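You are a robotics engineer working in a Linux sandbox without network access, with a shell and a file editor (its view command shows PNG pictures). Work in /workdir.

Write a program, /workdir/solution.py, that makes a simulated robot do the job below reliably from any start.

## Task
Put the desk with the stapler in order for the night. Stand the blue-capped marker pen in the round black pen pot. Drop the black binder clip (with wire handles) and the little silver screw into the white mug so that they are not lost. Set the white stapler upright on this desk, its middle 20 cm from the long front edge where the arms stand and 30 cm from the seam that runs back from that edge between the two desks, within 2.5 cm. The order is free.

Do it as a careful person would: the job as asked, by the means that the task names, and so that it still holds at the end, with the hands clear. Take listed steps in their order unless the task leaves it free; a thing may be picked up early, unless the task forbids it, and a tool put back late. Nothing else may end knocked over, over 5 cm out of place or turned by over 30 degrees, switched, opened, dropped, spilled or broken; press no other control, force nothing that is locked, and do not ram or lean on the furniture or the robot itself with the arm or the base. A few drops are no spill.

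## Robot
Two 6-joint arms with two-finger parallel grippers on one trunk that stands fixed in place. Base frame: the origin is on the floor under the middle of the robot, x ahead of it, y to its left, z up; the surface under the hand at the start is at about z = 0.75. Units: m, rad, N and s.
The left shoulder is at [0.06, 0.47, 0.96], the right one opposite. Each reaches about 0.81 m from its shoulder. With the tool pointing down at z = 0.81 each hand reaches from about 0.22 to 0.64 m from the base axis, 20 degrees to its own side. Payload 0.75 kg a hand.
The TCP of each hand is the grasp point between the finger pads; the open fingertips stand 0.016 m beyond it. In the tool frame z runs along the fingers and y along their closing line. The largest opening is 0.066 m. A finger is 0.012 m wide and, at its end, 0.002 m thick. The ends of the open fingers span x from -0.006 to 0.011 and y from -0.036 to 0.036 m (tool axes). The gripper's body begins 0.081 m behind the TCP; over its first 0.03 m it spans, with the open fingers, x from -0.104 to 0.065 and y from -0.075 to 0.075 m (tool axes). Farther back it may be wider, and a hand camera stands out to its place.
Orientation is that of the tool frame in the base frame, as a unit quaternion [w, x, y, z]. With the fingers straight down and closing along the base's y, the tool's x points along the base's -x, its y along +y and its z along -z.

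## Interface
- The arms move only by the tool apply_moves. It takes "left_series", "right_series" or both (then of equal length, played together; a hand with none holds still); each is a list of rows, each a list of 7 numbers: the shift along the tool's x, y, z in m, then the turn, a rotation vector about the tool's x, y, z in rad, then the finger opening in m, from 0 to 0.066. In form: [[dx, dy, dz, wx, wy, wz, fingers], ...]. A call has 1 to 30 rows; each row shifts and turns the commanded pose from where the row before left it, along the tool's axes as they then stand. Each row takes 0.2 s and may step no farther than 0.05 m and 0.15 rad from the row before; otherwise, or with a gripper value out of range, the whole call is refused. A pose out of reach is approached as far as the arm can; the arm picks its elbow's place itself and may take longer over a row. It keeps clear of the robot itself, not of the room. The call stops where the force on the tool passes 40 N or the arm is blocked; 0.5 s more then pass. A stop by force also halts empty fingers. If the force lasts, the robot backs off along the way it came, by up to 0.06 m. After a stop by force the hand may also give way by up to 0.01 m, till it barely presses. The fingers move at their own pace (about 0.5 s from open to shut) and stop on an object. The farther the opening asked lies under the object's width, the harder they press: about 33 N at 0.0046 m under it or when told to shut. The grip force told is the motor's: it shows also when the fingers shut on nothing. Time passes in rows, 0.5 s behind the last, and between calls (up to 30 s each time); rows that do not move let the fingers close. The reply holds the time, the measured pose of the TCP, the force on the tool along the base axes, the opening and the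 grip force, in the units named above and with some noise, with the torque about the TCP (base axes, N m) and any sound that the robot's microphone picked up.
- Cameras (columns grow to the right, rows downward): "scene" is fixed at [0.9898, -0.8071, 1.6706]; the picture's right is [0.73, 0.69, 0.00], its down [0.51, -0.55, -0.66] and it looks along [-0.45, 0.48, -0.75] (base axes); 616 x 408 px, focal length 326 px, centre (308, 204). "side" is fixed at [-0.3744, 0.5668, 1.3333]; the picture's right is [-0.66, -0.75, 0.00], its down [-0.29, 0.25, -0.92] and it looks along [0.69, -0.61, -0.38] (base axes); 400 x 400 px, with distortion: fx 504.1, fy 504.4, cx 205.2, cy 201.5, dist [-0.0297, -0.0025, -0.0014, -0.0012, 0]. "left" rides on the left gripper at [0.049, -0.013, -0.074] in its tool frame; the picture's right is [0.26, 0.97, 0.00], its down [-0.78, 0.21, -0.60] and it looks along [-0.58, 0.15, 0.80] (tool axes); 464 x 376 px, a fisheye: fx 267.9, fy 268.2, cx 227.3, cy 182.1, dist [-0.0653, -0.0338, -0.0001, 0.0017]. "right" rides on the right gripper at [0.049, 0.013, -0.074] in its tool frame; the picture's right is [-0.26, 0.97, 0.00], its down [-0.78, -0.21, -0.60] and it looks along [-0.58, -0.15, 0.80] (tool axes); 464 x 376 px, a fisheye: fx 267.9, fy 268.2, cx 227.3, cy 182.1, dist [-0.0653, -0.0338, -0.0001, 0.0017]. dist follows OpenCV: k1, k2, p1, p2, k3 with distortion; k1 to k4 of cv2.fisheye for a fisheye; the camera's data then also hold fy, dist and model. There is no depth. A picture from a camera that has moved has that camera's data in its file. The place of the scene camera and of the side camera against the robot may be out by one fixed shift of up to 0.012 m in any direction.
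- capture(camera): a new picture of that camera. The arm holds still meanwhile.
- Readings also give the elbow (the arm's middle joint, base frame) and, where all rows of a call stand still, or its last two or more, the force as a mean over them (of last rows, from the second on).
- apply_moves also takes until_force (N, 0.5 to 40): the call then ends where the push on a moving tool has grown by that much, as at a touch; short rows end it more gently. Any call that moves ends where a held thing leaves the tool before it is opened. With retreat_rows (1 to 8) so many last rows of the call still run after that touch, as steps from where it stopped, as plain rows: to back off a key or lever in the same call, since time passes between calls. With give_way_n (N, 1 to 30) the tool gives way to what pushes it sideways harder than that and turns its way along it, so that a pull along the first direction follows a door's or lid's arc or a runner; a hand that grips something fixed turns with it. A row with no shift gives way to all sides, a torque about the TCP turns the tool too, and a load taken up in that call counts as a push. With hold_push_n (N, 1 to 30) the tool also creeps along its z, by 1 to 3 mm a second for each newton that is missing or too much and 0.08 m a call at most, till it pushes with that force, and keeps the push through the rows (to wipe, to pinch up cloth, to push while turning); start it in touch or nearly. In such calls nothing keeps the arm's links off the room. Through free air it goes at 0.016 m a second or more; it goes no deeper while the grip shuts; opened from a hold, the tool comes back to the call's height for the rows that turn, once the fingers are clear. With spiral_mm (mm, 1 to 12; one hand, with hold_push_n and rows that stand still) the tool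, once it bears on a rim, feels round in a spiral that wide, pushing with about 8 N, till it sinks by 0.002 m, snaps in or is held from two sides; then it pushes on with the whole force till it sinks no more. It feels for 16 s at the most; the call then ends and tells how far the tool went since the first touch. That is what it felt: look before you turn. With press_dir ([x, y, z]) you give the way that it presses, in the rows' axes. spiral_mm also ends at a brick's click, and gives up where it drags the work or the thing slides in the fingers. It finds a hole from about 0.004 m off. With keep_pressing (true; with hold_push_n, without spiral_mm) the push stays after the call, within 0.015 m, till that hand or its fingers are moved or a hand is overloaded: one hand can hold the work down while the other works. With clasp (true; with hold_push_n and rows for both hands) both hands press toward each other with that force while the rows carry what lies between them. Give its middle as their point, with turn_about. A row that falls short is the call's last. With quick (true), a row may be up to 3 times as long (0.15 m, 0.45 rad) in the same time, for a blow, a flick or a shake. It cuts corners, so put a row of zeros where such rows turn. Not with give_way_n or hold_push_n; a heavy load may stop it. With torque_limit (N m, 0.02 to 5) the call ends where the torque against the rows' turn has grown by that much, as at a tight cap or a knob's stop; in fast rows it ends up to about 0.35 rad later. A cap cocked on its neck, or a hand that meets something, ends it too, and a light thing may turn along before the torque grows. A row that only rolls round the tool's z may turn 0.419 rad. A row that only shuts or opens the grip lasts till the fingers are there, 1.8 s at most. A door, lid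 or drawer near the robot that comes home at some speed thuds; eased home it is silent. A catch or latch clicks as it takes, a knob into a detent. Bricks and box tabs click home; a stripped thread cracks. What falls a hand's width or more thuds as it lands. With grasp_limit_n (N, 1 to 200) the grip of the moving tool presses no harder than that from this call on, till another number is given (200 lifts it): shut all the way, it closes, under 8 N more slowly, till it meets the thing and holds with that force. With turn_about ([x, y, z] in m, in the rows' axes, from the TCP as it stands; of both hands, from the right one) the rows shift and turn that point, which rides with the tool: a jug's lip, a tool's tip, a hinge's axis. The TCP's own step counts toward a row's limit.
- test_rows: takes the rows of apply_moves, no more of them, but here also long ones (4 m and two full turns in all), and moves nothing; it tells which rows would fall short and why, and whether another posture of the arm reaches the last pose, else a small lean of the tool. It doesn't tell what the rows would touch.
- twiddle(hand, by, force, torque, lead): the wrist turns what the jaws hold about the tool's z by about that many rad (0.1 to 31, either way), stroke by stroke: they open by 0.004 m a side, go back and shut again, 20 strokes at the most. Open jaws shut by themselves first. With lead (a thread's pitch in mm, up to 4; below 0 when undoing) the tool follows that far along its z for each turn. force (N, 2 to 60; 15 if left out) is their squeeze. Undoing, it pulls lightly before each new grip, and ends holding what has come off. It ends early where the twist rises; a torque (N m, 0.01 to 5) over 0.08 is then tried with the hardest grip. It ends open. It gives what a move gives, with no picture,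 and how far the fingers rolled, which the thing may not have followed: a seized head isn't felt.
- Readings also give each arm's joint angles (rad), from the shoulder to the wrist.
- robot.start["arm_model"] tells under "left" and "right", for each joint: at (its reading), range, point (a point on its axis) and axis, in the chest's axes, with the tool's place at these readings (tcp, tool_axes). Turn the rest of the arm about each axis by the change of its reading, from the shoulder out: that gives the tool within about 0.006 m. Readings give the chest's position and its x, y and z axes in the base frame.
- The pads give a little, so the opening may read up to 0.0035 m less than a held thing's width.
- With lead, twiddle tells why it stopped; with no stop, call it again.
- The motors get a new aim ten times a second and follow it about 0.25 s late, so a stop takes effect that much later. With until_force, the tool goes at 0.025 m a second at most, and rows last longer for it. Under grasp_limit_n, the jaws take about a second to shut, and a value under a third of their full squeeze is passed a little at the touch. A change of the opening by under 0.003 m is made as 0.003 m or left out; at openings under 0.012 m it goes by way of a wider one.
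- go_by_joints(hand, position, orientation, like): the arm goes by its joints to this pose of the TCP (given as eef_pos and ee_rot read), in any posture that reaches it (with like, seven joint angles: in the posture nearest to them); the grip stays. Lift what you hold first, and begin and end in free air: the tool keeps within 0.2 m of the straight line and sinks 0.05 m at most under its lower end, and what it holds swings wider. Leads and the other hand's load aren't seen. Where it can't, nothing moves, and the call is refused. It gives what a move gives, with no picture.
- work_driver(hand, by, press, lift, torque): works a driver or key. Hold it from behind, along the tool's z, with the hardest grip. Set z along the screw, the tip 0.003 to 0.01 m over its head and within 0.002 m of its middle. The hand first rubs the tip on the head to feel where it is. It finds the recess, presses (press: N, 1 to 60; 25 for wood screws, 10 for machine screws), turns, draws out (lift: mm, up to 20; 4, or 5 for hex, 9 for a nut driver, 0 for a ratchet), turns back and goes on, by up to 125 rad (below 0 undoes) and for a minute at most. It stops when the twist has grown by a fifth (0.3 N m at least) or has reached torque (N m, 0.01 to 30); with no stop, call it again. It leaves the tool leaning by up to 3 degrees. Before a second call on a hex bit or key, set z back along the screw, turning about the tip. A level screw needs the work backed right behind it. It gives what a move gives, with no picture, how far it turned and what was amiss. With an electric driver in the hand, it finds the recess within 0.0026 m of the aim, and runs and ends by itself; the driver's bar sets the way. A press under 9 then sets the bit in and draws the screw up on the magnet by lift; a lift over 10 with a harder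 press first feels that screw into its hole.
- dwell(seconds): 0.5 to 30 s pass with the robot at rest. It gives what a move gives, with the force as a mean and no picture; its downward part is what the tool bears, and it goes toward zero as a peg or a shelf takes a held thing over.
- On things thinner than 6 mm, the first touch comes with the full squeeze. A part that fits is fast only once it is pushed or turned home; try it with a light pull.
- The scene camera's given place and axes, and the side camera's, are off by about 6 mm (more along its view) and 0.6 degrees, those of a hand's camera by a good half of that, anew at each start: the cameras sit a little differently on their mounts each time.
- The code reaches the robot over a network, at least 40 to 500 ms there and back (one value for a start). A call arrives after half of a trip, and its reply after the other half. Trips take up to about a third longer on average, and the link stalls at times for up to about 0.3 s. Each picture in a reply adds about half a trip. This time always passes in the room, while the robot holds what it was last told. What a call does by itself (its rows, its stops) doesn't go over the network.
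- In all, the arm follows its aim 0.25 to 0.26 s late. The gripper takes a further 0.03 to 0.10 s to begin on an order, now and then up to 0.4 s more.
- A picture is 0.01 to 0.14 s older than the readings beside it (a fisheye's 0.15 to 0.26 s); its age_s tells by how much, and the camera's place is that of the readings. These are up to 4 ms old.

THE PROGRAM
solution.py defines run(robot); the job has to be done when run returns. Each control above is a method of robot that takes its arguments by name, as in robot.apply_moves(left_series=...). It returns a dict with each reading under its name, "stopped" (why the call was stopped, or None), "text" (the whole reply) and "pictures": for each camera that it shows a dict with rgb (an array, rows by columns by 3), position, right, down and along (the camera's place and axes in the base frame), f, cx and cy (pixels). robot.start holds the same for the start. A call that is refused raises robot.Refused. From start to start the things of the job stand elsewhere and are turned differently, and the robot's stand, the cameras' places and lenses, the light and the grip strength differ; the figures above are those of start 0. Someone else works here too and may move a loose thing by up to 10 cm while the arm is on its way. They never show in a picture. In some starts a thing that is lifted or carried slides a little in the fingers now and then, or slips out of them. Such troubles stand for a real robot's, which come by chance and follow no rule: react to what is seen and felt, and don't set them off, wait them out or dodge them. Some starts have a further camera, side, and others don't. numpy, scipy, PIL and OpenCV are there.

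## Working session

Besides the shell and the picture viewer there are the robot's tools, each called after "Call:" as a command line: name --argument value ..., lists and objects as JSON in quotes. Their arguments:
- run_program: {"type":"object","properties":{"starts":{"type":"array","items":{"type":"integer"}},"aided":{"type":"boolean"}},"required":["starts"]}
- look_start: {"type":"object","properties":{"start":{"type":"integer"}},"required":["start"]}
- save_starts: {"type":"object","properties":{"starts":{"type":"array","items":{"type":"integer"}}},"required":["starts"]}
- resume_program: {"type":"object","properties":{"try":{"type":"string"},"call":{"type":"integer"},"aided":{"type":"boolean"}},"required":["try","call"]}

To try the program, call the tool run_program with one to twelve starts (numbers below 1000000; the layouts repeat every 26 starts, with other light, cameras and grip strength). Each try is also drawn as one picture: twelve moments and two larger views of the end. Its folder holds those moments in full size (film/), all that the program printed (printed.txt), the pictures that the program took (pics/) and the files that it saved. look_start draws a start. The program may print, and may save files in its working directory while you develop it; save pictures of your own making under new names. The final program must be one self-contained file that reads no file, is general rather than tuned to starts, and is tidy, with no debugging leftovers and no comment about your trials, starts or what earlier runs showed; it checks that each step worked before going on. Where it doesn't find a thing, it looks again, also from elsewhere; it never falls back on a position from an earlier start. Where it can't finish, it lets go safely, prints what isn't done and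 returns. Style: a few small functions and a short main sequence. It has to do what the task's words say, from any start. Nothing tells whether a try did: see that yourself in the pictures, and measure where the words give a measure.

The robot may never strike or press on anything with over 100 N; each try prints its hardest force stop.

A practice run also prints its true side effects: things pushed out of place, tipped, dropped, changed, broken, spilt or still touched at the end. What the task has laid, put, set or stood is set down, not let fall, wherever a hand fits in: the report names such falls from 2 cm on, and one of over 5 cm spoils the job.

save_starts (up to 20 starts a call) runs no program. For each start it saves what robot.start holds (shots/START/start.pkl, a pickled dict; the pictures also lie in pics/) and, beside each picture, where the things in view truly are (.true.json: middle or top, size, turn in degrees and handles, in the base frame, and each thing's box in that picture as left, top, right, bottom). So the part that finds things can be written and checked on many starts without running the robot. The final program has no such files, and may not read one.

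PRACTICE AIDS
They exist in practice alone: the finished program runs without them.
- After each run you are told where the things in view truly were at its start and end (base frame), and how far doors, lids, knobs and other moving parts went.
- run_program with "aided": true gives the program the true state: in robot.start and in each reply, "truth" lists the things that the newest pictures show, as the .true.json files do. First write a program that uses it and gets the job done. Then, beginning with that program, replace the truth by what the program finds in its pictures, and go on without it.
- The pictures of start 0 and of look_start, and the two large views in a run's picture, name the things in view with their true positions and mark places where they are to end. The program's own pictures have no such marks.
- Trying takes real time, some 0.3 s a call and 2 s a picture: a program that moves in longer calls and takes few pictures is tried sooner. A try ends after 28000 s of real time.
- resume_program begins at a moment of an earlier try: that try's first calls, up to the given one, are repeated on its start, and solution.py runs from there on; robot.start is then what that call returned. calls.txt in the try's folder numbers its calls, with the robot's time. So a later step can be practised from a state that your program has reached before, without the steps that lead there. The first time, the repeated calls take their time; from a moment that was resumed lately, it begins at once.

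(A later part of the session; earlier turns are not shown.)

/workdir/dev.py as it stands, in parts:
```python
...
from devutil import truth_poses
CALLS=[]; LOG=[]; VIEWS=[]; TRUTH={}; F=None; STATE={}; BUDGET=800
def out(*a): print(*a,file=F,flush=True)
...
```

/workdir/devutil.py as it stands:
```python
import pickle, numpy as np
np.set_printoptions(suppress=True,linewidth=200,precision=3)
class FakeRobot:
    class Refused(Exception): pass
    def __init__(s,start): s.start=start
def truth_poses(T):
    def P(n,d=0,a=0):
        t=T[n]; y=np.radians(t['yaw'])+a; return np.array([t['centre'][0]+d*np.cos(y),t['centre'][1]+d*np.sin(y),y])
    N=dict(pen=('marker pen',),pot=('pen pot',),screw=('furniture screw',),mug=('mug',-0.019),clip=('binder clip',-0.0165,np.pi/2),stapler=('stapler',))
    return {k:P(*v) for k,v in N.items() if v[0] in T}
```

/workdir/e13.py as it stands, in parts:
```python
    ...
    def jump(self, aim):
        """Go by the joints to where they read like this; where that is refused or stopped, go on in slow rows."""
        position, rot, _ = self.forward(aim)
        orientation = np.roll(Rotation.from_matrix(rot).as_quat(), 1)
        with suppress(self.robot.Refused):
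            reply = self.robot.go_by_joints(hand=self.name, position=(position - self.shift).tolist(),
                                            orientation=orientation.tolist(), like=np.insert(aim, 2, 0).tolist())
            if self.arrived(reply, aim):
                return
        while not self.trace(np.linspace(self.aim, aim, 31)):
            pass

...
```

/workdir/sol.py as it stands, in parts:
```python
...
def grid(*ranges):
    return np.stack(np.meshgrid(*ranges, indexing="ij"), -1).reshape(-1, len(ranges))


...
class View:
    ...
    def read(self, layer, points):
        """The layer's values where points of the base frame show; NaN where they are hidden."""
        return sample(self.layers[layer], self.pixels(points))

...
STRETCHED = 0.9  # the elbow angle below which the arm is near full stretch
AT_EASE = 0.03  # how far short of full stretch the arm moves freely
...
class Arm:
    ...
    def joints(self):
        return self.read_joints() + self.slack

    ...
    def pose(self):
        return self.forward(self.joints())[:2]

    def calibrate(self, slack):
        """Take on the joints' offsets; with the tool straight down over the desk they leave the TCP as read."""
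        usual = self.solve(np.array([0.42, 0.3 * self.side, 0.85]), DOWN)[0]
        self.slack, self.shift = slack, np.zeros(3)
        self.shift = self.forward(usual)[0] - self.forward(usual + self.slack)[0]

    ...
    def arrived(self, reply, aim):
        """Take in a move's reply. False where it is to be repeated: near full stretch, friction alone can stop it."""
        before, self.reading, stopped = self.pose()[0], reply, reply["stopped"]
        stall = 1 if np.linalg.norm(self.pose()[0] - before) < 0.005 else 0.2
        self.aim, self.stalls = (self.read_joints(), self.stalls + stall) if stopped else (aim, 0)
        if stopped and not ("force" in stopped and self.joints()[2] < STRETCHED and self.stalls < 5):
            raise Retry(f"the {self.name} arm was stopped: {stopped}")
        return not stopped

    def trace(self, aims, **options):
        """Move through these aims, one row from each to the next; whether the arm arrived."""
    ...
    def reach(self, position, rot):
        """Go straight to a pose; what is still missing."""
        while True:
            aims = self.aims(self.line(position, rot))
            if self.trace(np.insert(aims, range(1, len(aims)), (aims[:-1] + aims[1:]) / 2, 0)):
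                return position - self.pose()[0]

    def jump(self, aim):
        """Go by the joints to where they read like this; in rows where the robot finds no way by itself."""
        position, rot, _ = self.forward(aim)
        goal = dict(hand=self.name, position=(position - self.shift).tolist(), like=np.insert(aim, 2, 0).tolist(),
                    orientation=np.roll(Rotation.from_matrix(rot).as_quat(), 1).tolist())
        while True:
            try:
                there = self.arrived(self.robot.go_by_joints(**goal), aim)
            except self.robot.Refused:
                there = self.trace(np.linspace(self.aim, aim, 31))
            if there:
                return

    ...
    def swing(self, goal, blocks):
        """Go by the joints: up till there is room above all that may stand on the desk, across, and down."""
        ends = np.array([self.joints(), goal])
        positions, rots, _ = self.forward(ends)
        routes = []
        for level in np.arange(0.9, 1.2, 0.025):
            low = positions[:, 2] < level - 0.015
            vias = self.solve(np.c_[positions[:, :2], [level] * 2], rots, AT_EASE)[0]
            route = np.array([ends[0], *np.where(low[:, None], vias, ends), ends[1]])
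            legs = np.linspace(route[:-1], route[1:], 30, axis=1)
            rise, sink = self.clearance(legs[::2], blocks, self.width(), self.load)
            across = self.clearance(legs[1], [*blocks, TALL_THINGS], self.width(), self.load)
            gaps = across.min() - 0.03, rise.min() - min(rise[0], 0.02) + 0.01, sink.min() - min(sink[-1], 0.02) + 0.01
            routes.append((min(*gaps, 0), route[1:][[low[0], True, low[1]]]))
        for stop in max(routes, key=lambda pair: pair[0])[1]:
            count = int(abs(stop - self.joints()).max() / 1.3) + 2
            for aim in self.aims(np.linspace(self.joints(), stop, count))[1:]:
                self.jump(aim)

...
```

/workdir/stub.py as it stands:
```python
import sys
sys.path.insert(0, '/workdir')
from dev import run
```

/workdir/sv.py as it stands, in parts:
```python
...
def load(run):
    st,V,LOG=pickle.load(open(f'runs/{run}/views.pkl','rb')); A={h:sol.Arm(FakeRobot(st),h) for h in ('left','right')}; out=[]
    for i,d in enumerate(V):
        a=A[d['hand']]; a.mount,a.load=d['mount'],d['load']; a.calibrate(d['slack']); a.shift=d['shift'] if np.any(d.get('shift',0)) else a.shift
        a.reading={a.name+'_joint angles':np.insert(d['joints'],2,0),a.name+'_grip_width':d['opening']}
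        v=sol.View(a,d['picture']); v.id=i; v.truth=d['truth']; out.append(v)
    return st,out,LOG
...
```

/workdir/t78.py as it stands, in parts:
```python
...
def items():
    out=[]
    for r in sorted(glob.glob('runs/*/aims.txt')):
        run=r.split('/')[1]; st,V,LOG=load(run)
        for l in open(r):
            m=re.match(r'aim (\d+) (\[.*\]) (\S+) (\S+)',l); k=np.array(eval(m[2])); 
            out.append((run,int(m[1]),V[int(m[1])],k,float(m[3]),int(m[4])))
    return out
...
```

```bash
cd /workdir && cp sol_v16.py solution.py && f=$(ls -d runs/*_start352 | tail -1) && echo $f && grep -n "PLAN\|PICKED\|RETRY\|slack\|SET_DOWN" $f/trace.txt | cut -c1-140; python - $f <<'E'
import pickle,sys,numpy as np
C=pickle.load(open(sys.argv[1]+'/calls.pkl','rb'))
idx=[i for i,c in enumerate(C) if c[3]['stopped']]
show=sorted({j for i in idx for j in (i-1,i,i+1) if j<len(C)})[:45]
for j in show:
    n,name,k,r=C[j]; h=k.get('hand') or ('left' if 'left_series' in k else 'right')
    print(n,'%.1f'%r['clock'],name[:2],h[0],(np.array(r[h+'_eef_pos'])*1e3).round().astype(int),np.round(r[h+'_force']).astype(int),np.delete(r[h+'_joint angles'],2)[[1,2,4]],'S' if r['stopped'] else '', 'backed' if 'back' in r['text'] else '')
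E
```

```text
runs/057_start352
21:slack (-17,0,0,56,6,17) mount (534,-116,-709)
43:slack (-11,0,0,35,15,-2) mount (535,144,-708)
75:PLAN pen right cost 0.39 point (-46,0,9) tilt -24 roll 0 (326,-62,770) None
148:PICKED pen w 15.6
259:PLAN screw left cost 0.07 point (0,0,6) tilt 0 roll 0 (341,92,767) None
266:PLAN screw left cost 0.05 point (0,0,6) tilt 0 roll 0 (337,94,767) None
338:PICKED screw w 10.2
400:PLAN clip left cost 2.69 point (-2,0,7) tilt -8 roll 0 (578,161,768) None
470:PICKED clip w 31.3
538:PLAN stapler left cost 7.10 point (-10,0,13) tilt -40 roll 22 (663,109,778) None
636:PICKED stapler w 27.4
673:SET_DOWN stapler None
320 410.5 ap l [656  96 799] [ 21 -11 -11] [1.07  0.862 0.524]  
321 412.2 go l [642 105 809] [-7  4  0] [1.037 0.846 0.677] S 
322 413.5 go l [636 111 807] [-20  11  -1] [1.03  0.845 0.731] S 
323 414.7 go l [635 113 811] [-17  10  -2] [1.023 0.84  0.759] S 
324 416.0 go l [635 114 816] [-12   7  -3] [1.014 0.836 0.77 ] S 
325 417.3 go l [636 114 823] [-19  10  -2] [1.005 0.834 0.777] S 
326 418.6 go l [636 113 829] [-17   9  -2] [0.997 0.834 0.778] S 
327 419.8 go l [638 113 836] [-21  12  -3] [0.986 0.831 0.784] S 
328 421.1 go l [640 112 844] [-12   7  -2] [0.977 0.827 0.784] S 
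329 422.4 go l [641 111 853] [-19  10  -2] [0.965 0.822 0.787] S 
330 423.6 go l [642 110 861] [-24  13  -4] [0.955 0.822 0.789] S 
331 424.9 go l [643 110 874] [-24  14  -4] [0.937 0.82  0.791] S 
332 426.2 go l [646 109 886] [-10   5  -2] [0.92 0.82 0.78] S 
333 427.5 go l [646 108 898] [-20  12  -4] [0.902 0.82  0.787] S 
334 428.6 go l [649 106 946] [ -3   3 -10] [0.834 0.817 0.784]  
```

View /workdir/v/a.png

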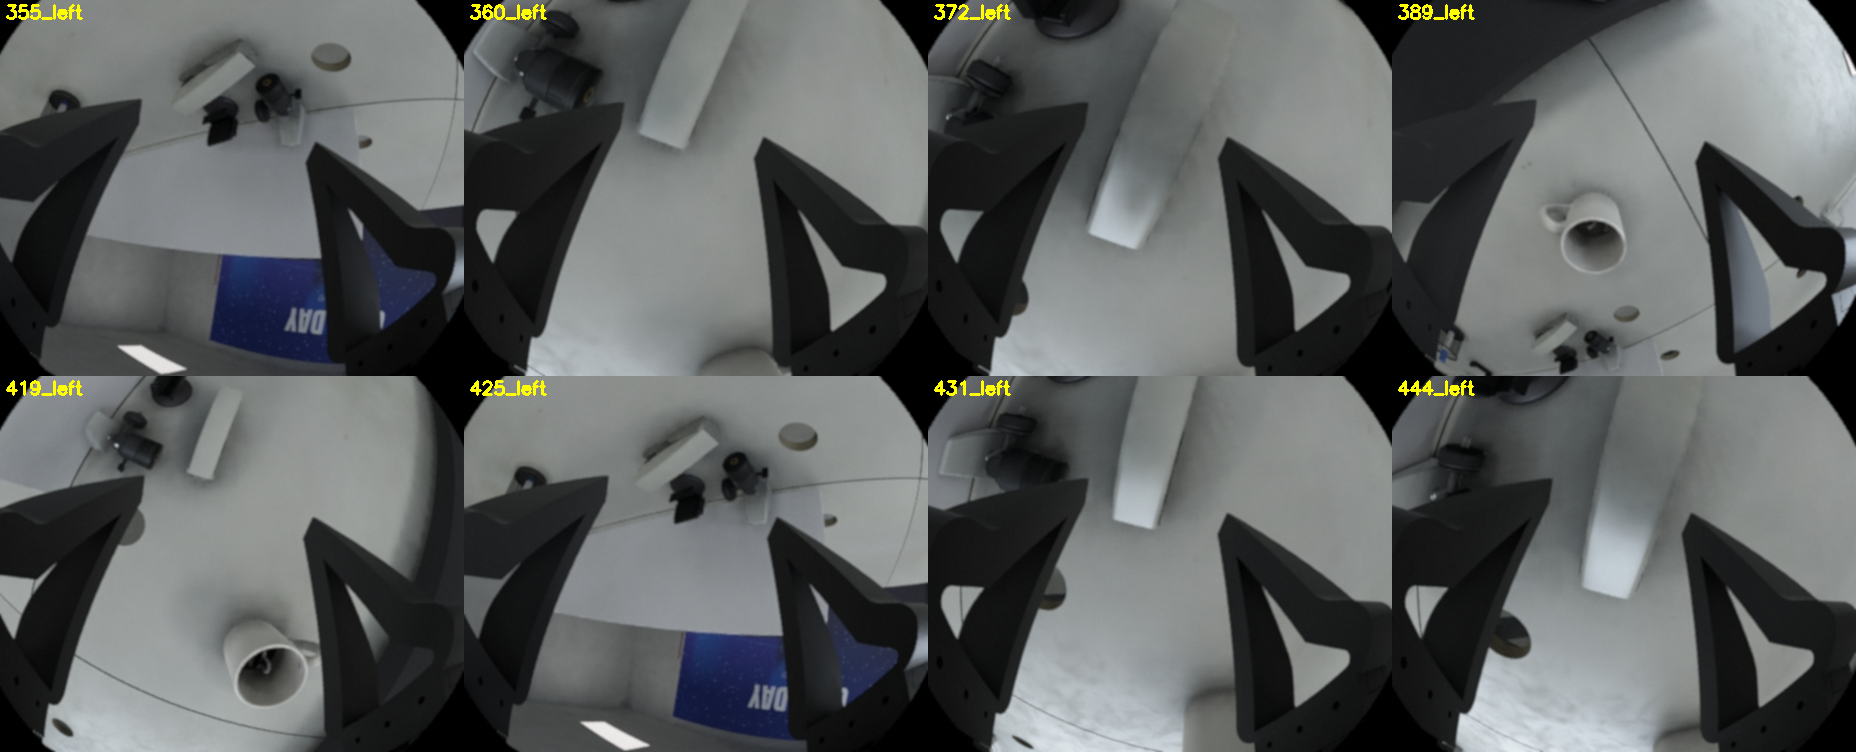

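```bash
cd /workdir && cp sol_v16.py sol.py && python - <<'E'
s=open('sol.py').read()
def rep(a,b):
    global s
    assert s.count(a)==1,a
    s=s.replace(a,b)
rep("        for level in np.arange(0.9, 1.2, 0.025):\n","        for level, reserve in grid(np.arange(0.9, 1.2, 0.025), (2 * AT_EASE, AT_EASE)):\n")
rep("[level] * 2], rots, AT_EASE)[0]","[level] * 2], rots, reserve)[0]")
open('sol.py','w').write(s)
E
cp sol.py sol_v17.py; diff sol_v16.py sol.py; cp stub.py solution.py
```

```text
560c560
<         for level in np.arange(0.9, 1.2, 0.025):
---
>         for level, reserve in grid(np.arange(0.9, 1.2, 0.025), (2 * AT_EASE, AT_EASE)):
562c562
<             vias = self.solve(np.c_[positions[:, :2], [level] * 2], rots, AT_EASE)[0]
---
>             vias = self.solve(np.c_[positions[:, :2], [level] * 2], rots, reserve)[0]
```

Call:
run_program --starts '[352,349]' --aided true

```text
start 352: the program ran to its end; ended at 1119 s after 800 calls; force stops 12, the hardest at 40 N; side effects: stapler is still touched; picture: runs/058_start352/film.png
truly, at the start (base frame, m): marker pen middle [0.288, -0.04, 0.759], turned 149.0 degrees; pen pot middle [0.637, -0.041, 0.799], turned 166.0 degrees; furniture screw middle [0.337, 0.093, 0.756], turned -28.0 degrees; mug middle [0.547, 0.254, 0.797], turned -7.0 degrees; binder clip middle [0.59, 0.154, 0.758], turned -125.0 degrees; stapler middle [0.666, 0.103, 0.763], turned -81.0 degrees; front right desk top [0.49, -0.2, 0.75], turned -90.0 degrees; stapler arm middle [0.666, 0.102, 0.792], turned to 0.0 degrees (shut 0.0, open 7.0)
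truly, at the end (base frame, m): marker pen middle [0.642, -0.037, 0.822], turned 39.0 degrees; pen pot middle [0.637, -0.041, 0.799], turned 166.0 degrees; furniture screw middle [0.541, 0.259, 0.761], turned 178.0 degrees; mug middle [0.547, 0.254, 0.797], turned -8.0 degrees; binder clip middle [0.52, 0.249, 0.782], turned 28.0 degrees; stapler middle [0.636, 0.124, 0.773], turned -49.0 degrees; front right desk top [0.49, -0.2, 0.75], turned -90.0 degrees; staple magazine middle [0.634, 0.127, 0.781], turned to -0.0 degrees (shut 0.0, open 6.0); stapler arm middle [0.633, 0.127, 0.802], turned to 0.0 degrees (shut 0.0, open 7.0); camera ball head middle [0.744, 0.111, 0.768], turned -90.0 degrees; ball head thumb screw middle [0.747, 0.14, 0.768], turned to 0.0 degrees (shut 0.0, open 180.0); ball head camera plate middle [0.768, 0.092, 0.767], turned to 0.2 degrees (shut 0.0, open 120.0); phone stand cradle middle [0.758, 0.012, 0.787], turned to 0.0 degrees (shut 0.0, open 50.0); phone stand middle [0.754, 0.009, 0.76], turned -81.0 degrees
truly, parts that move: stapler arm turns from 0 (shut) to 7 (open) degrees: 0 at the start, 0 to 0 on the way, 0 at the end; staple magazine turns from 0 (shut) to 6 (open) degrees: -0 at the start, -0 to -0 on the way, -0 at the end; ball head thumb screw turns from 0 (shut) to 180 (open) degrees: 0 at the start, 0 to 0 on the way, 0 at the end; ball head camera plate turns from 0 (shut) to 120 (open) degrees: -0 at the start, -0 to 0.2 on the way, 0.2 at the end; clamp jaw slides from 0 (shut) to 32 (open) mm: -0 at the start, -0 to -0 on the way, -0 at the end; phone stand cradle turns from 0 (shut) to 50 (open) degrees: 0 at the start, 0 to 0 on the way, 0 at the end
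the left arm was stopped: stopped (left hand): the force on the tool passed its limit at 40 N (the readings are from after the stop); the commanded pose is now the measured one
the left arm was stopped: stopped (left hand): the held thing left the tool; the commanded pose is now the measured one
the left arm was stopped: stopped (left hand): the force on the tool passed its limit at 40 N (the readings are from after the stop); the commanded pose is now the measured one
the fingers came down on something
the left arm was stopped: stopped (left hand): the force on the tool passed its limit at 40 N (the readings are from after the stop); the commanded pose is now the measured one
the left arm was stopped: stopped (left hand): the force on the tool passed its limit at 40 N (the readings are from after the stop); the commanded pose is now the measured one
": rows}, **options), aims[-1])
                        ~~~~~~~~~~~~~~~~~~~~~~^^^^^^^^^^^^^^^^^^^^^^^^^^^^^^^^^^^^^^^^^^^^
  File "/workdir/dev.py", line 12, in call
    if s.n>=BUDGET: raise RuntimeError('call budget')
                    ^^^^^^^^^^^^^^^^^^^^^^^^^^^^^^^^^
RuntimeError: call budget

start 349: the program ran to its end; ended at 561 s after 330 calls; force stops 0; side effects: none; picture: runs/058_start349/film.png
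truly, at the start (base frame, m): marker pen middle [0.261, -0.133, 0.759], turned -44.0 degrees; pen pot middle [0.644, -0.059, 0.799], turned 114.0 degrees; furniture screw middle [0.241, 0.392, 0.756], turned -69.0 degrees; mug middle [0.509, 0.261, 0.797], turned 63.0 degrees; binder clip middle [0.462, 0.062, 0.758], turned -119.0 degrees; stapler middle [0.624, 0.157, 0.763], turned -81.0 degrees; front right desk top [0.44, -0.15, 0.75], turned -90.0 degrees
truly, at the end (base frame, m): marker pen middle [0.646, -0.056, 0.822], turned 114.0 degrees; pen pot middle [0.644, -0.059, 0.799], turned 114.0 degrees; furniture screw middle [0.495, 0.232, 0.761], turned -87.0 degrees; mug middle [0.509, 0.261, 0.797], turned 63.0 degrees; binder clip middle [0.503, 0.247, 0.782], turned -3.0 degrees; stapler middle [0.347, 0.15, 0.763], turned -179.0 degrees; front right desk top [0.44, -0.15, 0.75], turned -90.0 degrees
truly, parts that move: stapler arm turns from 0 (shut) to 7 (open) degrees: 0 at the start, 0 to 0 on the way, 0 at the end; staple magazine turns from 0 (shut) to 6 (open) degrees: -0 at the start, -0 to -0 on the way, -0 at the end; ball head thumb screw turns from 0 (shut) to 180 (open) degrees: 0 at the start, 0 to 0 on the way, 0 at the end; phone stand cradle turns from 0 (shut) to 50 (open) degrees: 0 at the start, 0 to 0 on the way, 0 at the end; ball head camera plate turns from 0 (shut) to 120 (open) degrees: -0 at the start, -0 to -0 on the way, -0 at the end; clamp jaw slides from 0 (shut) to 32 (open) mm: -0 at the start, -0 to -0 on the way, -0 at the end
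```

```bash
cd /workdir && cp sol_v16.py solution.py && cat > stops.py <<'E'
import pickle,sys,numpy as np
C=pickle.load(open(sys.argv[1]+'/calls.pkl','rb'))
idx=[i for i,c in enumerate(C) if c[3]['stopped']]
show=sorted({j for i in idx for j in (i-1,i,i+1) if j<len(C)})[:30]
for j in show:
    n,name,k,r=C[j]; h=k.get('hand') or ('left' if 'left_series' in k else 'right')
    print(n,'%.1f'%r['clock'],name[:2],h[0],(np.array(r[h+'_eef_pos'])*1e3).round().astype(int),np.round(r[h+'_force']).astype(int),np.delete(r[h+'_joint angles'],2)[[1,2,4]],'S' if r['stopped'] else '')
E
for s in 352 349; do f=$(ls -d runs/*_start$s | tail -1); echo $f; grep "PLAN\|PICKED\|RETRY\|SET_DOWN" $f/trace.txt | cut -c1-120; python stops.py $f; done
```

```text
runs/058_start352
PLAN pen right cost 0.39 point (-46,0,9) tilt -24 roll 0 (326,-61,770) None
PICKED pen w 15.6
PLAN screw left cost 0.07 point (0,0,6) tilt 0 roll 0 (341,92,767) None
PLAN screw left cost 0.05 point (0,0,6) tilt 0 roll 0 (335,96,767) None
PICKED screw w 10.2
PLAN clip left cost 2.66 point (-2,0,7) tilt -8 roll 0 (577,161,768) None
PICKED clip w 30.9
PLAN stapler left cost 7.11 point (-10,0,13) tilt -40 roll 22 (662,109,778) None
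PICKED stapler w 31.6
RETRY in swing the left arm was stopped: stopped (left hand): the force on the tool passed its limit at 40 N (the readin
RETRY in set_down the left arm was stopped: stopped (left hand): the force on the tool passed its limit at 40 N (the rea
RETRY in set_down no room to set the stapler down
PLAN stapler left cost 5.14 point (-10,0,13) tilt -32 roll 22 (658,112,778) None
PICKED stapler w 30.8
RETRY in swing the left arm was stopped: stopped (left hand): the held thing left the tool; the commanded pose is now th
RETRY in set_down the left arm was stopped: stopped (left hand): the held thing left the tool; the commanded pose is now
PLAN stapler left cost 4.63 point (-10,0,13) tilt -32 roll 16 (658,115,776) None
PICKED stapler w 30.9
RETRY in swing the left arm was stopped: stopped (left hand): the force on the tool passed its limit at 40 N (the readin
RETRY in set_down the left arm was stopped: stopped (left hand): the force on the tool passed its limit at 40 N (the rea
RETRY in set_down no room to set the stapler down
PLAN stapler left cost 2.55 point (-10,0,13) tilt -32 roll 0 (647,123,772) None
RETRY in pick the fingers came down on something
PLAN stapler left cost 2.74 point (-10,0,13) tilt -32 roll 0 (647,124,772) None
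PICKED stapler w 30.8
RETRY in swing the left arm was stopped: stopped (left hand): the force on the tool passed its limit at 40 N (the readin
RETRY in set_down the left arm was stopped: stopped (left hand): the force on the tool passed its limit at 40 N (the rea
RETRY in set_down no room to set the stapler down
PLAN stapler left cost 2.27 point (-10,0,13) tilt -24 roll 0 (631,130,772) None
PICKED stapler w 30.8
RETRY in swing the left arm was stopped: stopped (left hand): the force on the tool passed its limit at 40 N (the readin
RETRY in set_down the left arm was stopped: stopped (left hand): the force on the tool passed its limit at 40 N (the rea
315 408.6 ap l [654  96 798] [ 25 -12 -13] [1.065 0.881 0.508] 
316 410.2 go l [640 104 842] [-24  12   1] [0.929 0.99  0.557] S
317 411.4 ap l [642 102 838] [-23  14   4] [0.944 0.974 0.555] 
415 547.9 ap l [647  99 802] [ 30 -18 -11] [1.04  0.873 0.569] 
416 549.5 go l [632 109 873] [-24  14  -1] [0.853 0.995 0.634] S
417 551.0 ap l [634 108 873] [-23  15   0] [0.859 0.988 0.628] 
479 650.6 ap l [656 105 821] [-30  20   2] [1.059 0.754 0.703] 
480 652.1 ap l [655 104 822] [-16   9  -1] [1.056 0.759 0.7  ] S
481 653.3 ap l [656 105 822] [-5  2 -2] [1.056 0.761 0.695] 
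507 687.8 ap l [650 103 803] [-28  19   2] [1.054 0.833 0.618] 
508 689.4 go l [633 114 793] [-22  14   2] [1.018 0.913 0.644] S
509 690.5 ap l [636 111 797] [-24  14   3] [1.019 0.904 0.634] 
572 796.8 ap l [644 116 820] [-32  18   2] [1.059 0.723 0.85 ] 
574 798.5 ap l [642 116 824] [-24  13   1] [1.035 0.759 0.829] S
575 799.7 ap l [643 115 826] [-1  0  2] [1.035 0.759 0.82 ] 
651 915.3 ap l [642 118 820] [-31  18   2] [1.054 0.73  0.853] 
653 917.1 ap l [642 115 825] [-19   8   0] [1.042 0.744 0.845] S
654 918.2 ap l [645 116 826] [14 -8  2] [1.042 0.744 0.827] 
687 957.6 ap l [639 115 795] [10 -5  2] [1.052 0.833 0.719] 
688 959.3 go l [622 125 787] [-25  13   2] [1.019 0.906 0.752] S
689 960.4 ap l [624 124 789] [-27  16   3] [1.021 0.901 0.745] 
750 1059.2 ap l [628 124 820] [-30  19   1] [1.044 0.717 0.963] 
752 1061.0 ap l [629 124 825] [-26  16  -1] [1.042 0.703 0.977] S
753 1062.5 ap l [632 120 837] [-11   8   0] [1.021 0.717 0.946] S
754 1063.7 ap l [631 123 834] [ 2 -2  4] [1.019 0.723 0.958] 
784 1099.2 ap l [628 123 794] [ 9 -5  3] [1.065 0.771 0.869] 
785 1100.8 go l [610 134 787] [-24  14   2] [1.023 0.86  0.892] S
786 1102.1 go l [596 144 790] [-21  13   3] [0.969 0.949 0.897] S
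787 1103.5 ap l [616 130 800] [-29  16   3] [1.023 0.82  0.911] 
789 1105.8 ap l [630 122 800] [ 3 -2  4] [1.098 0.682 0.949] 
runs/058_start349
PLAN pen right cost 0.40 point (46,0,9) tilt -24 roll 0 (293,-164,770) None
PICKED pen w 18.9
PLAN screw left cost 0.53 point (0,0,6) tilt 24 roll 0 (252,395,766) None
PLAN screw left cost 0.47 point (0,0,6) tilt 24 roll 0 (249,400,766) None
PICKED screw w 10.1
PLAN clip left cost 0.31 point (-2,0,7) tilt -8 roll 0 (453,70,768) None
PICKED clip w 31.0
PLAN stapler left cost 2.33 point (-10,0,13) tilt 24 roll 0 (618,180,768) None
PICKED stapler w 30.8
SET_DOWN stapler None
```

```bash
cd /workdir && python - <<'E'
import glob,pickle,numpy as np,collections
edges=[0,0.7,0.8,0.9,1.0,1.1,1.2,1.4,9]
T=collections.defaultdict(lambda:np.zeros((2,len(edges)-1),int)); runs=0; ends=[]
for f in sorted(glob.glob('runs/0[345]*/calls.pkl')):
    C=pickle.load(open(f,'rb')); runs+=1
    for a,b in zip(C,C[1:]):
        n,name,k,r=b; h=k.get('hand') or ('left' if 'left_series' in k else 'right')
        e0,e1=a[3][h+'_joint angles'][3],r[h+'_joint angles'][3]
        s=bool(r['stopped'] and 'force' in r['stopped'])
        T[name][int(s),np.digitize(e0,edges)-1]+=1
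        if s and e1>0.85: ends.append((f.split('/')[1],n,name[:2],e0,e1,np.round(r[h+'_force']).astype(int).tolist()))
print(runs,'runs; elbow at start of the move',edges)
for n,t in T.items(): print(n,'ok',t[0],'stopped',t[1])
for e in ends: print(e)
C=pickle.load(open('runs/057_start352/calls.pkl','rb'))
for n,name,k,r in C:
    if 333<=n<=337: print(n,r['clock'],name[:2],r['left_eef_pos'],r['left_force'],r['left_joint angles'])
E
```

```text
41 runs; elbow at start of the move [0, 0.7, 0.8, 0.9, 1.0, 1.1, 1.2, 1.4, 9]
go_by_joints ok [   4   14  100  133  823  379  508 1806] stopped [ 0  1 52  0  0  0  0  0]
apply_moves ok [  21  272  477  407  559  606  927 3191] stopped [1 6 0 0 0 0 0 0]
('030_start196', 367, 'go', 0.88, 0.859, [10, -7, -2])
('044_start326', 312, 'go', 0.874, 0.852, [0, 0, -1])
('058_start352', 316, 'go', 0.881, 0.99, [-24, 12, 1])
('058_start352', 508, 'go', 0.833, 0.913, [-22, 14, 2])
('058_start352', 688, 'go', 0.833, 0.906, [-25, 13, 2])
('058_start352', 785, 'go', 0.771, 0.86, [-24, 14, 2])
('058_start352', 786, 'go', 0.86, 0.949, [-21, 13, 3])
333 427.5 go [0.6455, 0.1081, 0.8976] [-20.5, 12.1, -4.0] [0.499, 0.902, 0.0, 0.82, 0.267, 0.787, -1.141]
334 428.6 go [0.6492, 0.1065, 0.9464] [-2.6, 2.9, -9.7] [0.499, 0.834, 0.0, 0.817, 0.264, 0.784, -1.134]
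335 430.5 go [0.4046, 0.1075, 0.9351] [22.3, -15.2, -2.4] [0.59, 0.63, 0.0, 1.168, 0.583, 1.529, -1.918]
336 431.7 go [0.4015, 0.1106, 0.785] [5.3, -3.5, 4.1] [0.588, 0.853, 0.0, 1.295, 0.614, 1.257, -2.142]
337 432.9 ap [0.3995, 0.1113, 0.7837] [15.9, -9.7, -10.0] [0.588, 0.853, 0.0, 1.3, 0.616, 1.257, -2.147]
```

```bash
cd /workdir && cp sol_v17.py sol.py && python - <<'E'
s=open('sol.py').read()
def rep(a,b):
    global s
    assert s.count(a)==1,a
    s=s.replace(a,b)
rep('''    def calibrate(self, slack):''','''    def stretched(self):
        return self.joints()[2] < STRETCHED

    def calibrate(self, slack):''')
rep('''        before, self.reading, stopped = self.pose()[0], reply, reply["stopped"]
''','''        before, was_stretched = self.pose()[0], self.stretched()
        self.reading, stopped = reply, reply["stopped"]
''')
rep('''"force" in stopped and self.joints()[2] < STRETCHED and''','''"force" in stopped and (was_stretched or self.stretched()) and''')
rep('''like this; in rows where the robot finds no way by itself."""''','''like this; in slow rows from full stretch, or where that is refused."""''')
rep('''        while True:
            try:
                there = self.arrived(self.robot.go_by_joints(**goal), aim)
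            except self.robot.Refused:
                there = self.trace(np.linspace(self.aim, aim, 31))
            if there:
                return
''','''        with suppress(self.robot.Refused):
            if not self.stretched() and self.arrived(self.robot.go_by_joints(**goal), aim):
                return
        while not self.trace(np.linspace(self.aim, aim, 31)):
            pass
''')
open('sol.py','w').write(s)
E
cp sol.py sol_v18.py; awk 'length>120' sol.py; python -c "import sol"; sed -i 's/BUDGET=800/BUDGET=1100/' dev.py; cp stub.py solution.py
```

```text
(no output)
```

Call:
run_program --starts '[352,326,196]' --aided true

```text
start 352: the program ran to its end; ended at 467 s after 340 calls; force stops 0; side effects: none; picture: runs/059_start352/film.png
truly, at the start (base frame, m): marker pen middle [0.288, -0.04, 0.759], turned 149.0 degrees; pen pot middle [0.637, -0.041, 0.799], turned 166.0 degrees; furniture screw middle [0.337, 0.093, 0.756], turned -28.0 degrees; mug middle [0.547, 0.254, 0.797], turned -7.0 degrees; binder clip middle [0.59, 0.154, 0.758], turned -125.0 degrees; stapler middle [0.666, 0.103, 0.763], turned -81.0 degrees; front right desk top [0.49, -0.2, 0.75], turned -90.0 degrees; stapler arm middle [0.666, 0.102, 0.792], turned to 0.0 degrees (shut 0.0, open 7.0)
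truly, at the end (base frame, m): marker pen middle [0.643, -0.035, 0.822], turned 56.0 degrees; pen pot middle [0.637, -0.041, 0.799], turned 166.0 degrees; furniture screw middle [0.536, 0.273, 0.761], turned 179.0 degrees; mug middle [0.547, 0.254, 0.797], turned -7.0 degrees; binder clip middle [0.535, 0.257, 0.765], turned -80.0 degrees; stapler middle [0.406, 0.103, 0.763], turned -137.0 degrees; front right desk top [0.49, -0.2, 0.75], turned -90.0 degrees
truly, parts that move: stapler arm turns from 0 (shut) to 7 (open) degrees: 0 at the start, -0.3 to 0.1 on the way, 0 at the end; staple magazine turns from 0 (shut) to 6 (open) degrees: -0 at the start, -0 to -0 on the way, -0 at the end; ball head thumb screw turns from 0 (shut) to 180 (open) degrees: 0 at the start, 0 to 0 on the way, 0 at the end; ball head camera plate turns from 0 (shut) to 120 (open) degrees: -0 at the start, -0 to -0 on the way, -0 at the end; clamp jaw slides from 0 (shut) to 32 (open) mm: -0 at the start, -0 to -0 on the way, -0 at the end; phone stand cradle turns from 0 (shut) to 50 (open) degrees: 0 at the start, 0 to 0 on the way, 0 at the end

start 326: the program ran to its end; ended at 625 s after 401 calls; force stops 2, the hardest at 40 N; side effects: none; picture: runs/059_start326/film.png
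truly, at the start (base frame, m): marker pen middle [0.288, -0.04, 0.759], turned 149.0 degrees; pen pot middle [0.637, -0.041, 0.799], turned 166.0 degrees; furniture screw middle [0.337, 0.093, 0.756], turned -28.0 degrees; mug middle [0.547, 0.254, 0.797], turned -7.0 degrees; binder clip middle [0.59, 0.154, 0.758], turned -125.0 degrees; stapler middle [0.666, 0.103, 0.763], turned -81.0 degrees; front right desk top [0.49, -0.2, 0.75], turned -90.0 degrees
truly, at the end (base frame, m): marker pen middle [0.638, -0.034, 0.822], turned 1.0 degrees; pen pot middle [0.637, -0.041, 0.799], turned 167.0 degrees; mug middle [0.547, 0.254, 0.797], turned -7.0 degrees; binder clip middle [0.53, 0.245, 0.782], turned -67.0 degrees; stapler middle [0.406, 0.106, 0.763], turned -136.0 degrees; front right desk top [0.49, -0.2, 0.75], turned -90.0 degrees
truly, parts that move: stapler arm turns from 0 (shut) to 7 (open) degrees: 0 at the start, 0 to 0.3 on the way, 0 at the end; staple magazine turns from 0 (shut) to 6 (open) degrees: -0 at the start, -0 to -0 on the way, -0 at the end; ball head thumb screw turns from 0 (shut) to 180 (open) degrees: 0 at the start, 0 to 0 on the way, 0 at the end; ball head camera plate turns from 0 (shut) to 120 (open) degrees: -0 at the start, -0 to -0 on the way, -0 at the end; clamp jaw slides from 0 (shut) to 32 (open) mm: -0 at the start, -0 to -0 on the way, -0 at the end; phone stand cradle turns from 0 (shut) to 50 (open) degrees: 0 at the start, 0 to 0 on the way, 0 at the end
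the pen is not where it was

start 196: the program ran to its end; ended at 400 s after 331 calls; force stops 0; side effects: none; picture: runs/059_start196/film.png
truly, at the start (base frame, m): marker pen middle [0.288, -0.04, 0.759], turned 149.0 degrees; pen pot middle [0.637, -0.041, 0.799], turned 166.0 degrees; furniture screw middle [0.337, 0.093, 0.756], turned -28.0 degrees; mug middle [0.547, 0.254, 0.797], turned -7.0 degrees; binder clip middle [0.59, 0.154, 0.758], turned -125.0 degrees; stapler middle [0.666, 0.103, 0.763], turned -81.0 degrees; front right desk top [0.49, -0.2, 0.75], turned -90.0 degrees
truly, at the end (base frame, m): marker pen middle [0.64, -0.037, 0.822], turned -35.0 degrees; pen pot middle [0.637, -0.041, 0.799], turned 166.0 degrees; mug middle [0.547, 0.254, 0.797], turned -7.0 degrees; binder clip middle [0.531, 0.252, 0.773], turned -81.0 degrees; stapler middle [0.397, 0.098, 0.763], turned -135.0 degrees; front right desk top [0.49, -0.2, 0.75], turned -90.0 degrees
truly, parts that move: stapler arm turns from 0 (shut) to 7 (open) degrees: 0 at the start, 0 to 0 on the way, 0 at the end; staple magazine turns from 0 (shut) to 6 (open) degrees: -0 at the start, -0 to -0 on the way, -0 at the end; ball head thumb screw turns from 0 (shut) to 180 (open) degrees: 0 at the start, 0 to 0 on the way, 0 at the end; ball head camera plate turns from 0 (shut) to 120 (open) degrees: -0 at the start, -0 to -0 on the way, -0 at the end; clamp jaw slides from 0 (shut) to 32 (open) mm: -0 at the start, -0 to -0 on the way, -0 at the end; phone stand cradle turns from 0 (shut) to 50 (open) degrees: 0 at the start, 0 to 0 on the way, 0 at the end
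```

```bash
cd /workdir && cp sol_v16.py solution.py; for s in 352 326 196; do f=$(ls -d runs/*_start$s | tail -1); echo $f; grep "PLAN stap\|PICKED\|RETRY\|SET_DOWN" $f/trace.txt | cut -c1-120; python stops.py $f; done
```

```text
runs/059_start352
PICKED pen w 15.6
PICKED screw w 10.2
PICKED clip w 30.9
PLAN stapler left cost 7.10 point (-10,0,13) tilt -40 roll 22 (663,108,778) None
PICKED stapler w 27.4
SET_DOWN stapler None
runs/059_start326
RETRY in pick the pen is not where it was
PICKED pen w 15.5
PICKED screw w 10.3
PICKED clip w 30.9
PLAN stapler left cost 6.58 point (-10,0,13) tilt -32 roll 22 (662,108,778) None
PICKED stapler w 31.3
SET_DOWN stapler None
351 547.0 ap l [661 100 815] [-30  17   4] [1.087 0.731 0.668] 
352 548.7 ap l [659  98 815] [ 19 -11   0] [1.08  0.749 0.654] S
353 549.9 ap l [662  98 822] [-23  12  -1] [1.08  0.728 0.674] 
376 582.6 ap l [665  95 823] [-4  3 -9] [1.084 0.728 0.644] 
377 583.9 ap l [663  96 821] [-25  14  -1] [1.082 0.733 0.646] S
378 585.6 ap l [658  99 801] [12 -8  0] [1.084 0.799 0.583] 
runs/059_start196
PICKED pen w 15.6
PICKED screw w 11.8
PICKED clip w 30.8
PLAN stapler left cost 5.10 point (-10,0,13) tilt -32 roll 22 (657,114,778) None
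PICKED stapler w 31.2
SET_DOWN stapler None
```

```bash
cd /workdir && cp sol_v18.py solution.py && python -c "import solution" && diff sol_v14.py solution.py
```

```text
20c20
< OPEN = 0.066
---
> OPEN, SHUT = 0.066, 0.001  # the widest opening, and the one under which the fingers hold nothing
423a424,426
>     def stretched(self):
>         return self.joints()[2] < STRETCHED
> 
489c492,493
<         before, self.reading, stopped = self.pose()[0], reply, reply["stopped"]
---
>         before, was_stretched = self.pose()[0], self.stretched()
>         self.reading, stopped = reply, reply["stopped"]
492c496
<         if stopped and not ("force" in stopped and self.joints()[2] < STRETCHED and self.stalls < 5):
---
>         if stopped and not ("force" in stopped and (was_stretched or self.stretched()) and self.stalls < 5):
520c524
<         """Go by the joints to where they read like this; in rows where the robot finds no way by itself."""
---
>         """Go by the joints to where they read like this; in slow rows from full stretch, or where that is refused."""
524,529c528,529
<         while True:
<             try:
<                 there = self.arrived(self.robot.go_by_joints(**goal), aim)
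<             except self.robot.Refused:
<                 there = self.trace(np.linspace(self.aim, aim, 31))
<             if there:
---
>         with suppress(self.robot.Refused):
>             if not self.stretched() and self.arrived(self.robot.go_by_joints(**goal), aim):
530a531,532
>         while not self.trace(np.linspace(self.aim, aim, 31)):
>             pass
560c562
<         for level in np.arange(0.9, 1.2, 0.025):
---
>         for level, reserve in grid(np.arange(0.9, 1.2, 0.025), (2 * AT_EASE, AT_EASE)):
562c564
<             vias = self.solve(np.c_[positions[:, :2], [level] * 2], rots, AT_EASE)[0]
---
>             vias = self.solve(np.c_[positions[:, :2], [level] * 2], rots, reserve)[0]
754c756
<     "screw": Grip([(0, 0, 0.006)], 0.032, (0.003, 0.015), {0: 0, 15: 0.5, 30: 2, 60: 3, 90: 1.5}, (0, 10), "mug"),
---
>     "screw": Grip([(0, 0, 0.006)], 0.032, (SHUT, 0.015), {0: 0, 15: 0.5, 30: 2, 60: 3, 90: 1.5}, (0, 10), "mug"),
936c938
<     arm.glide(stops[0], rot)
---
>     arm.glide(stops[0], rot, 0.002 if name == "screw" else 0.004)
939c941
<     if arm.width() < 0.003:
---
>     if arm.width() < SHUT:
1062c1064
<             if len(arm.load) and arm.width() > 0.003:
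---
>             if len(arm.load) and arm.width() > SHUT:
```

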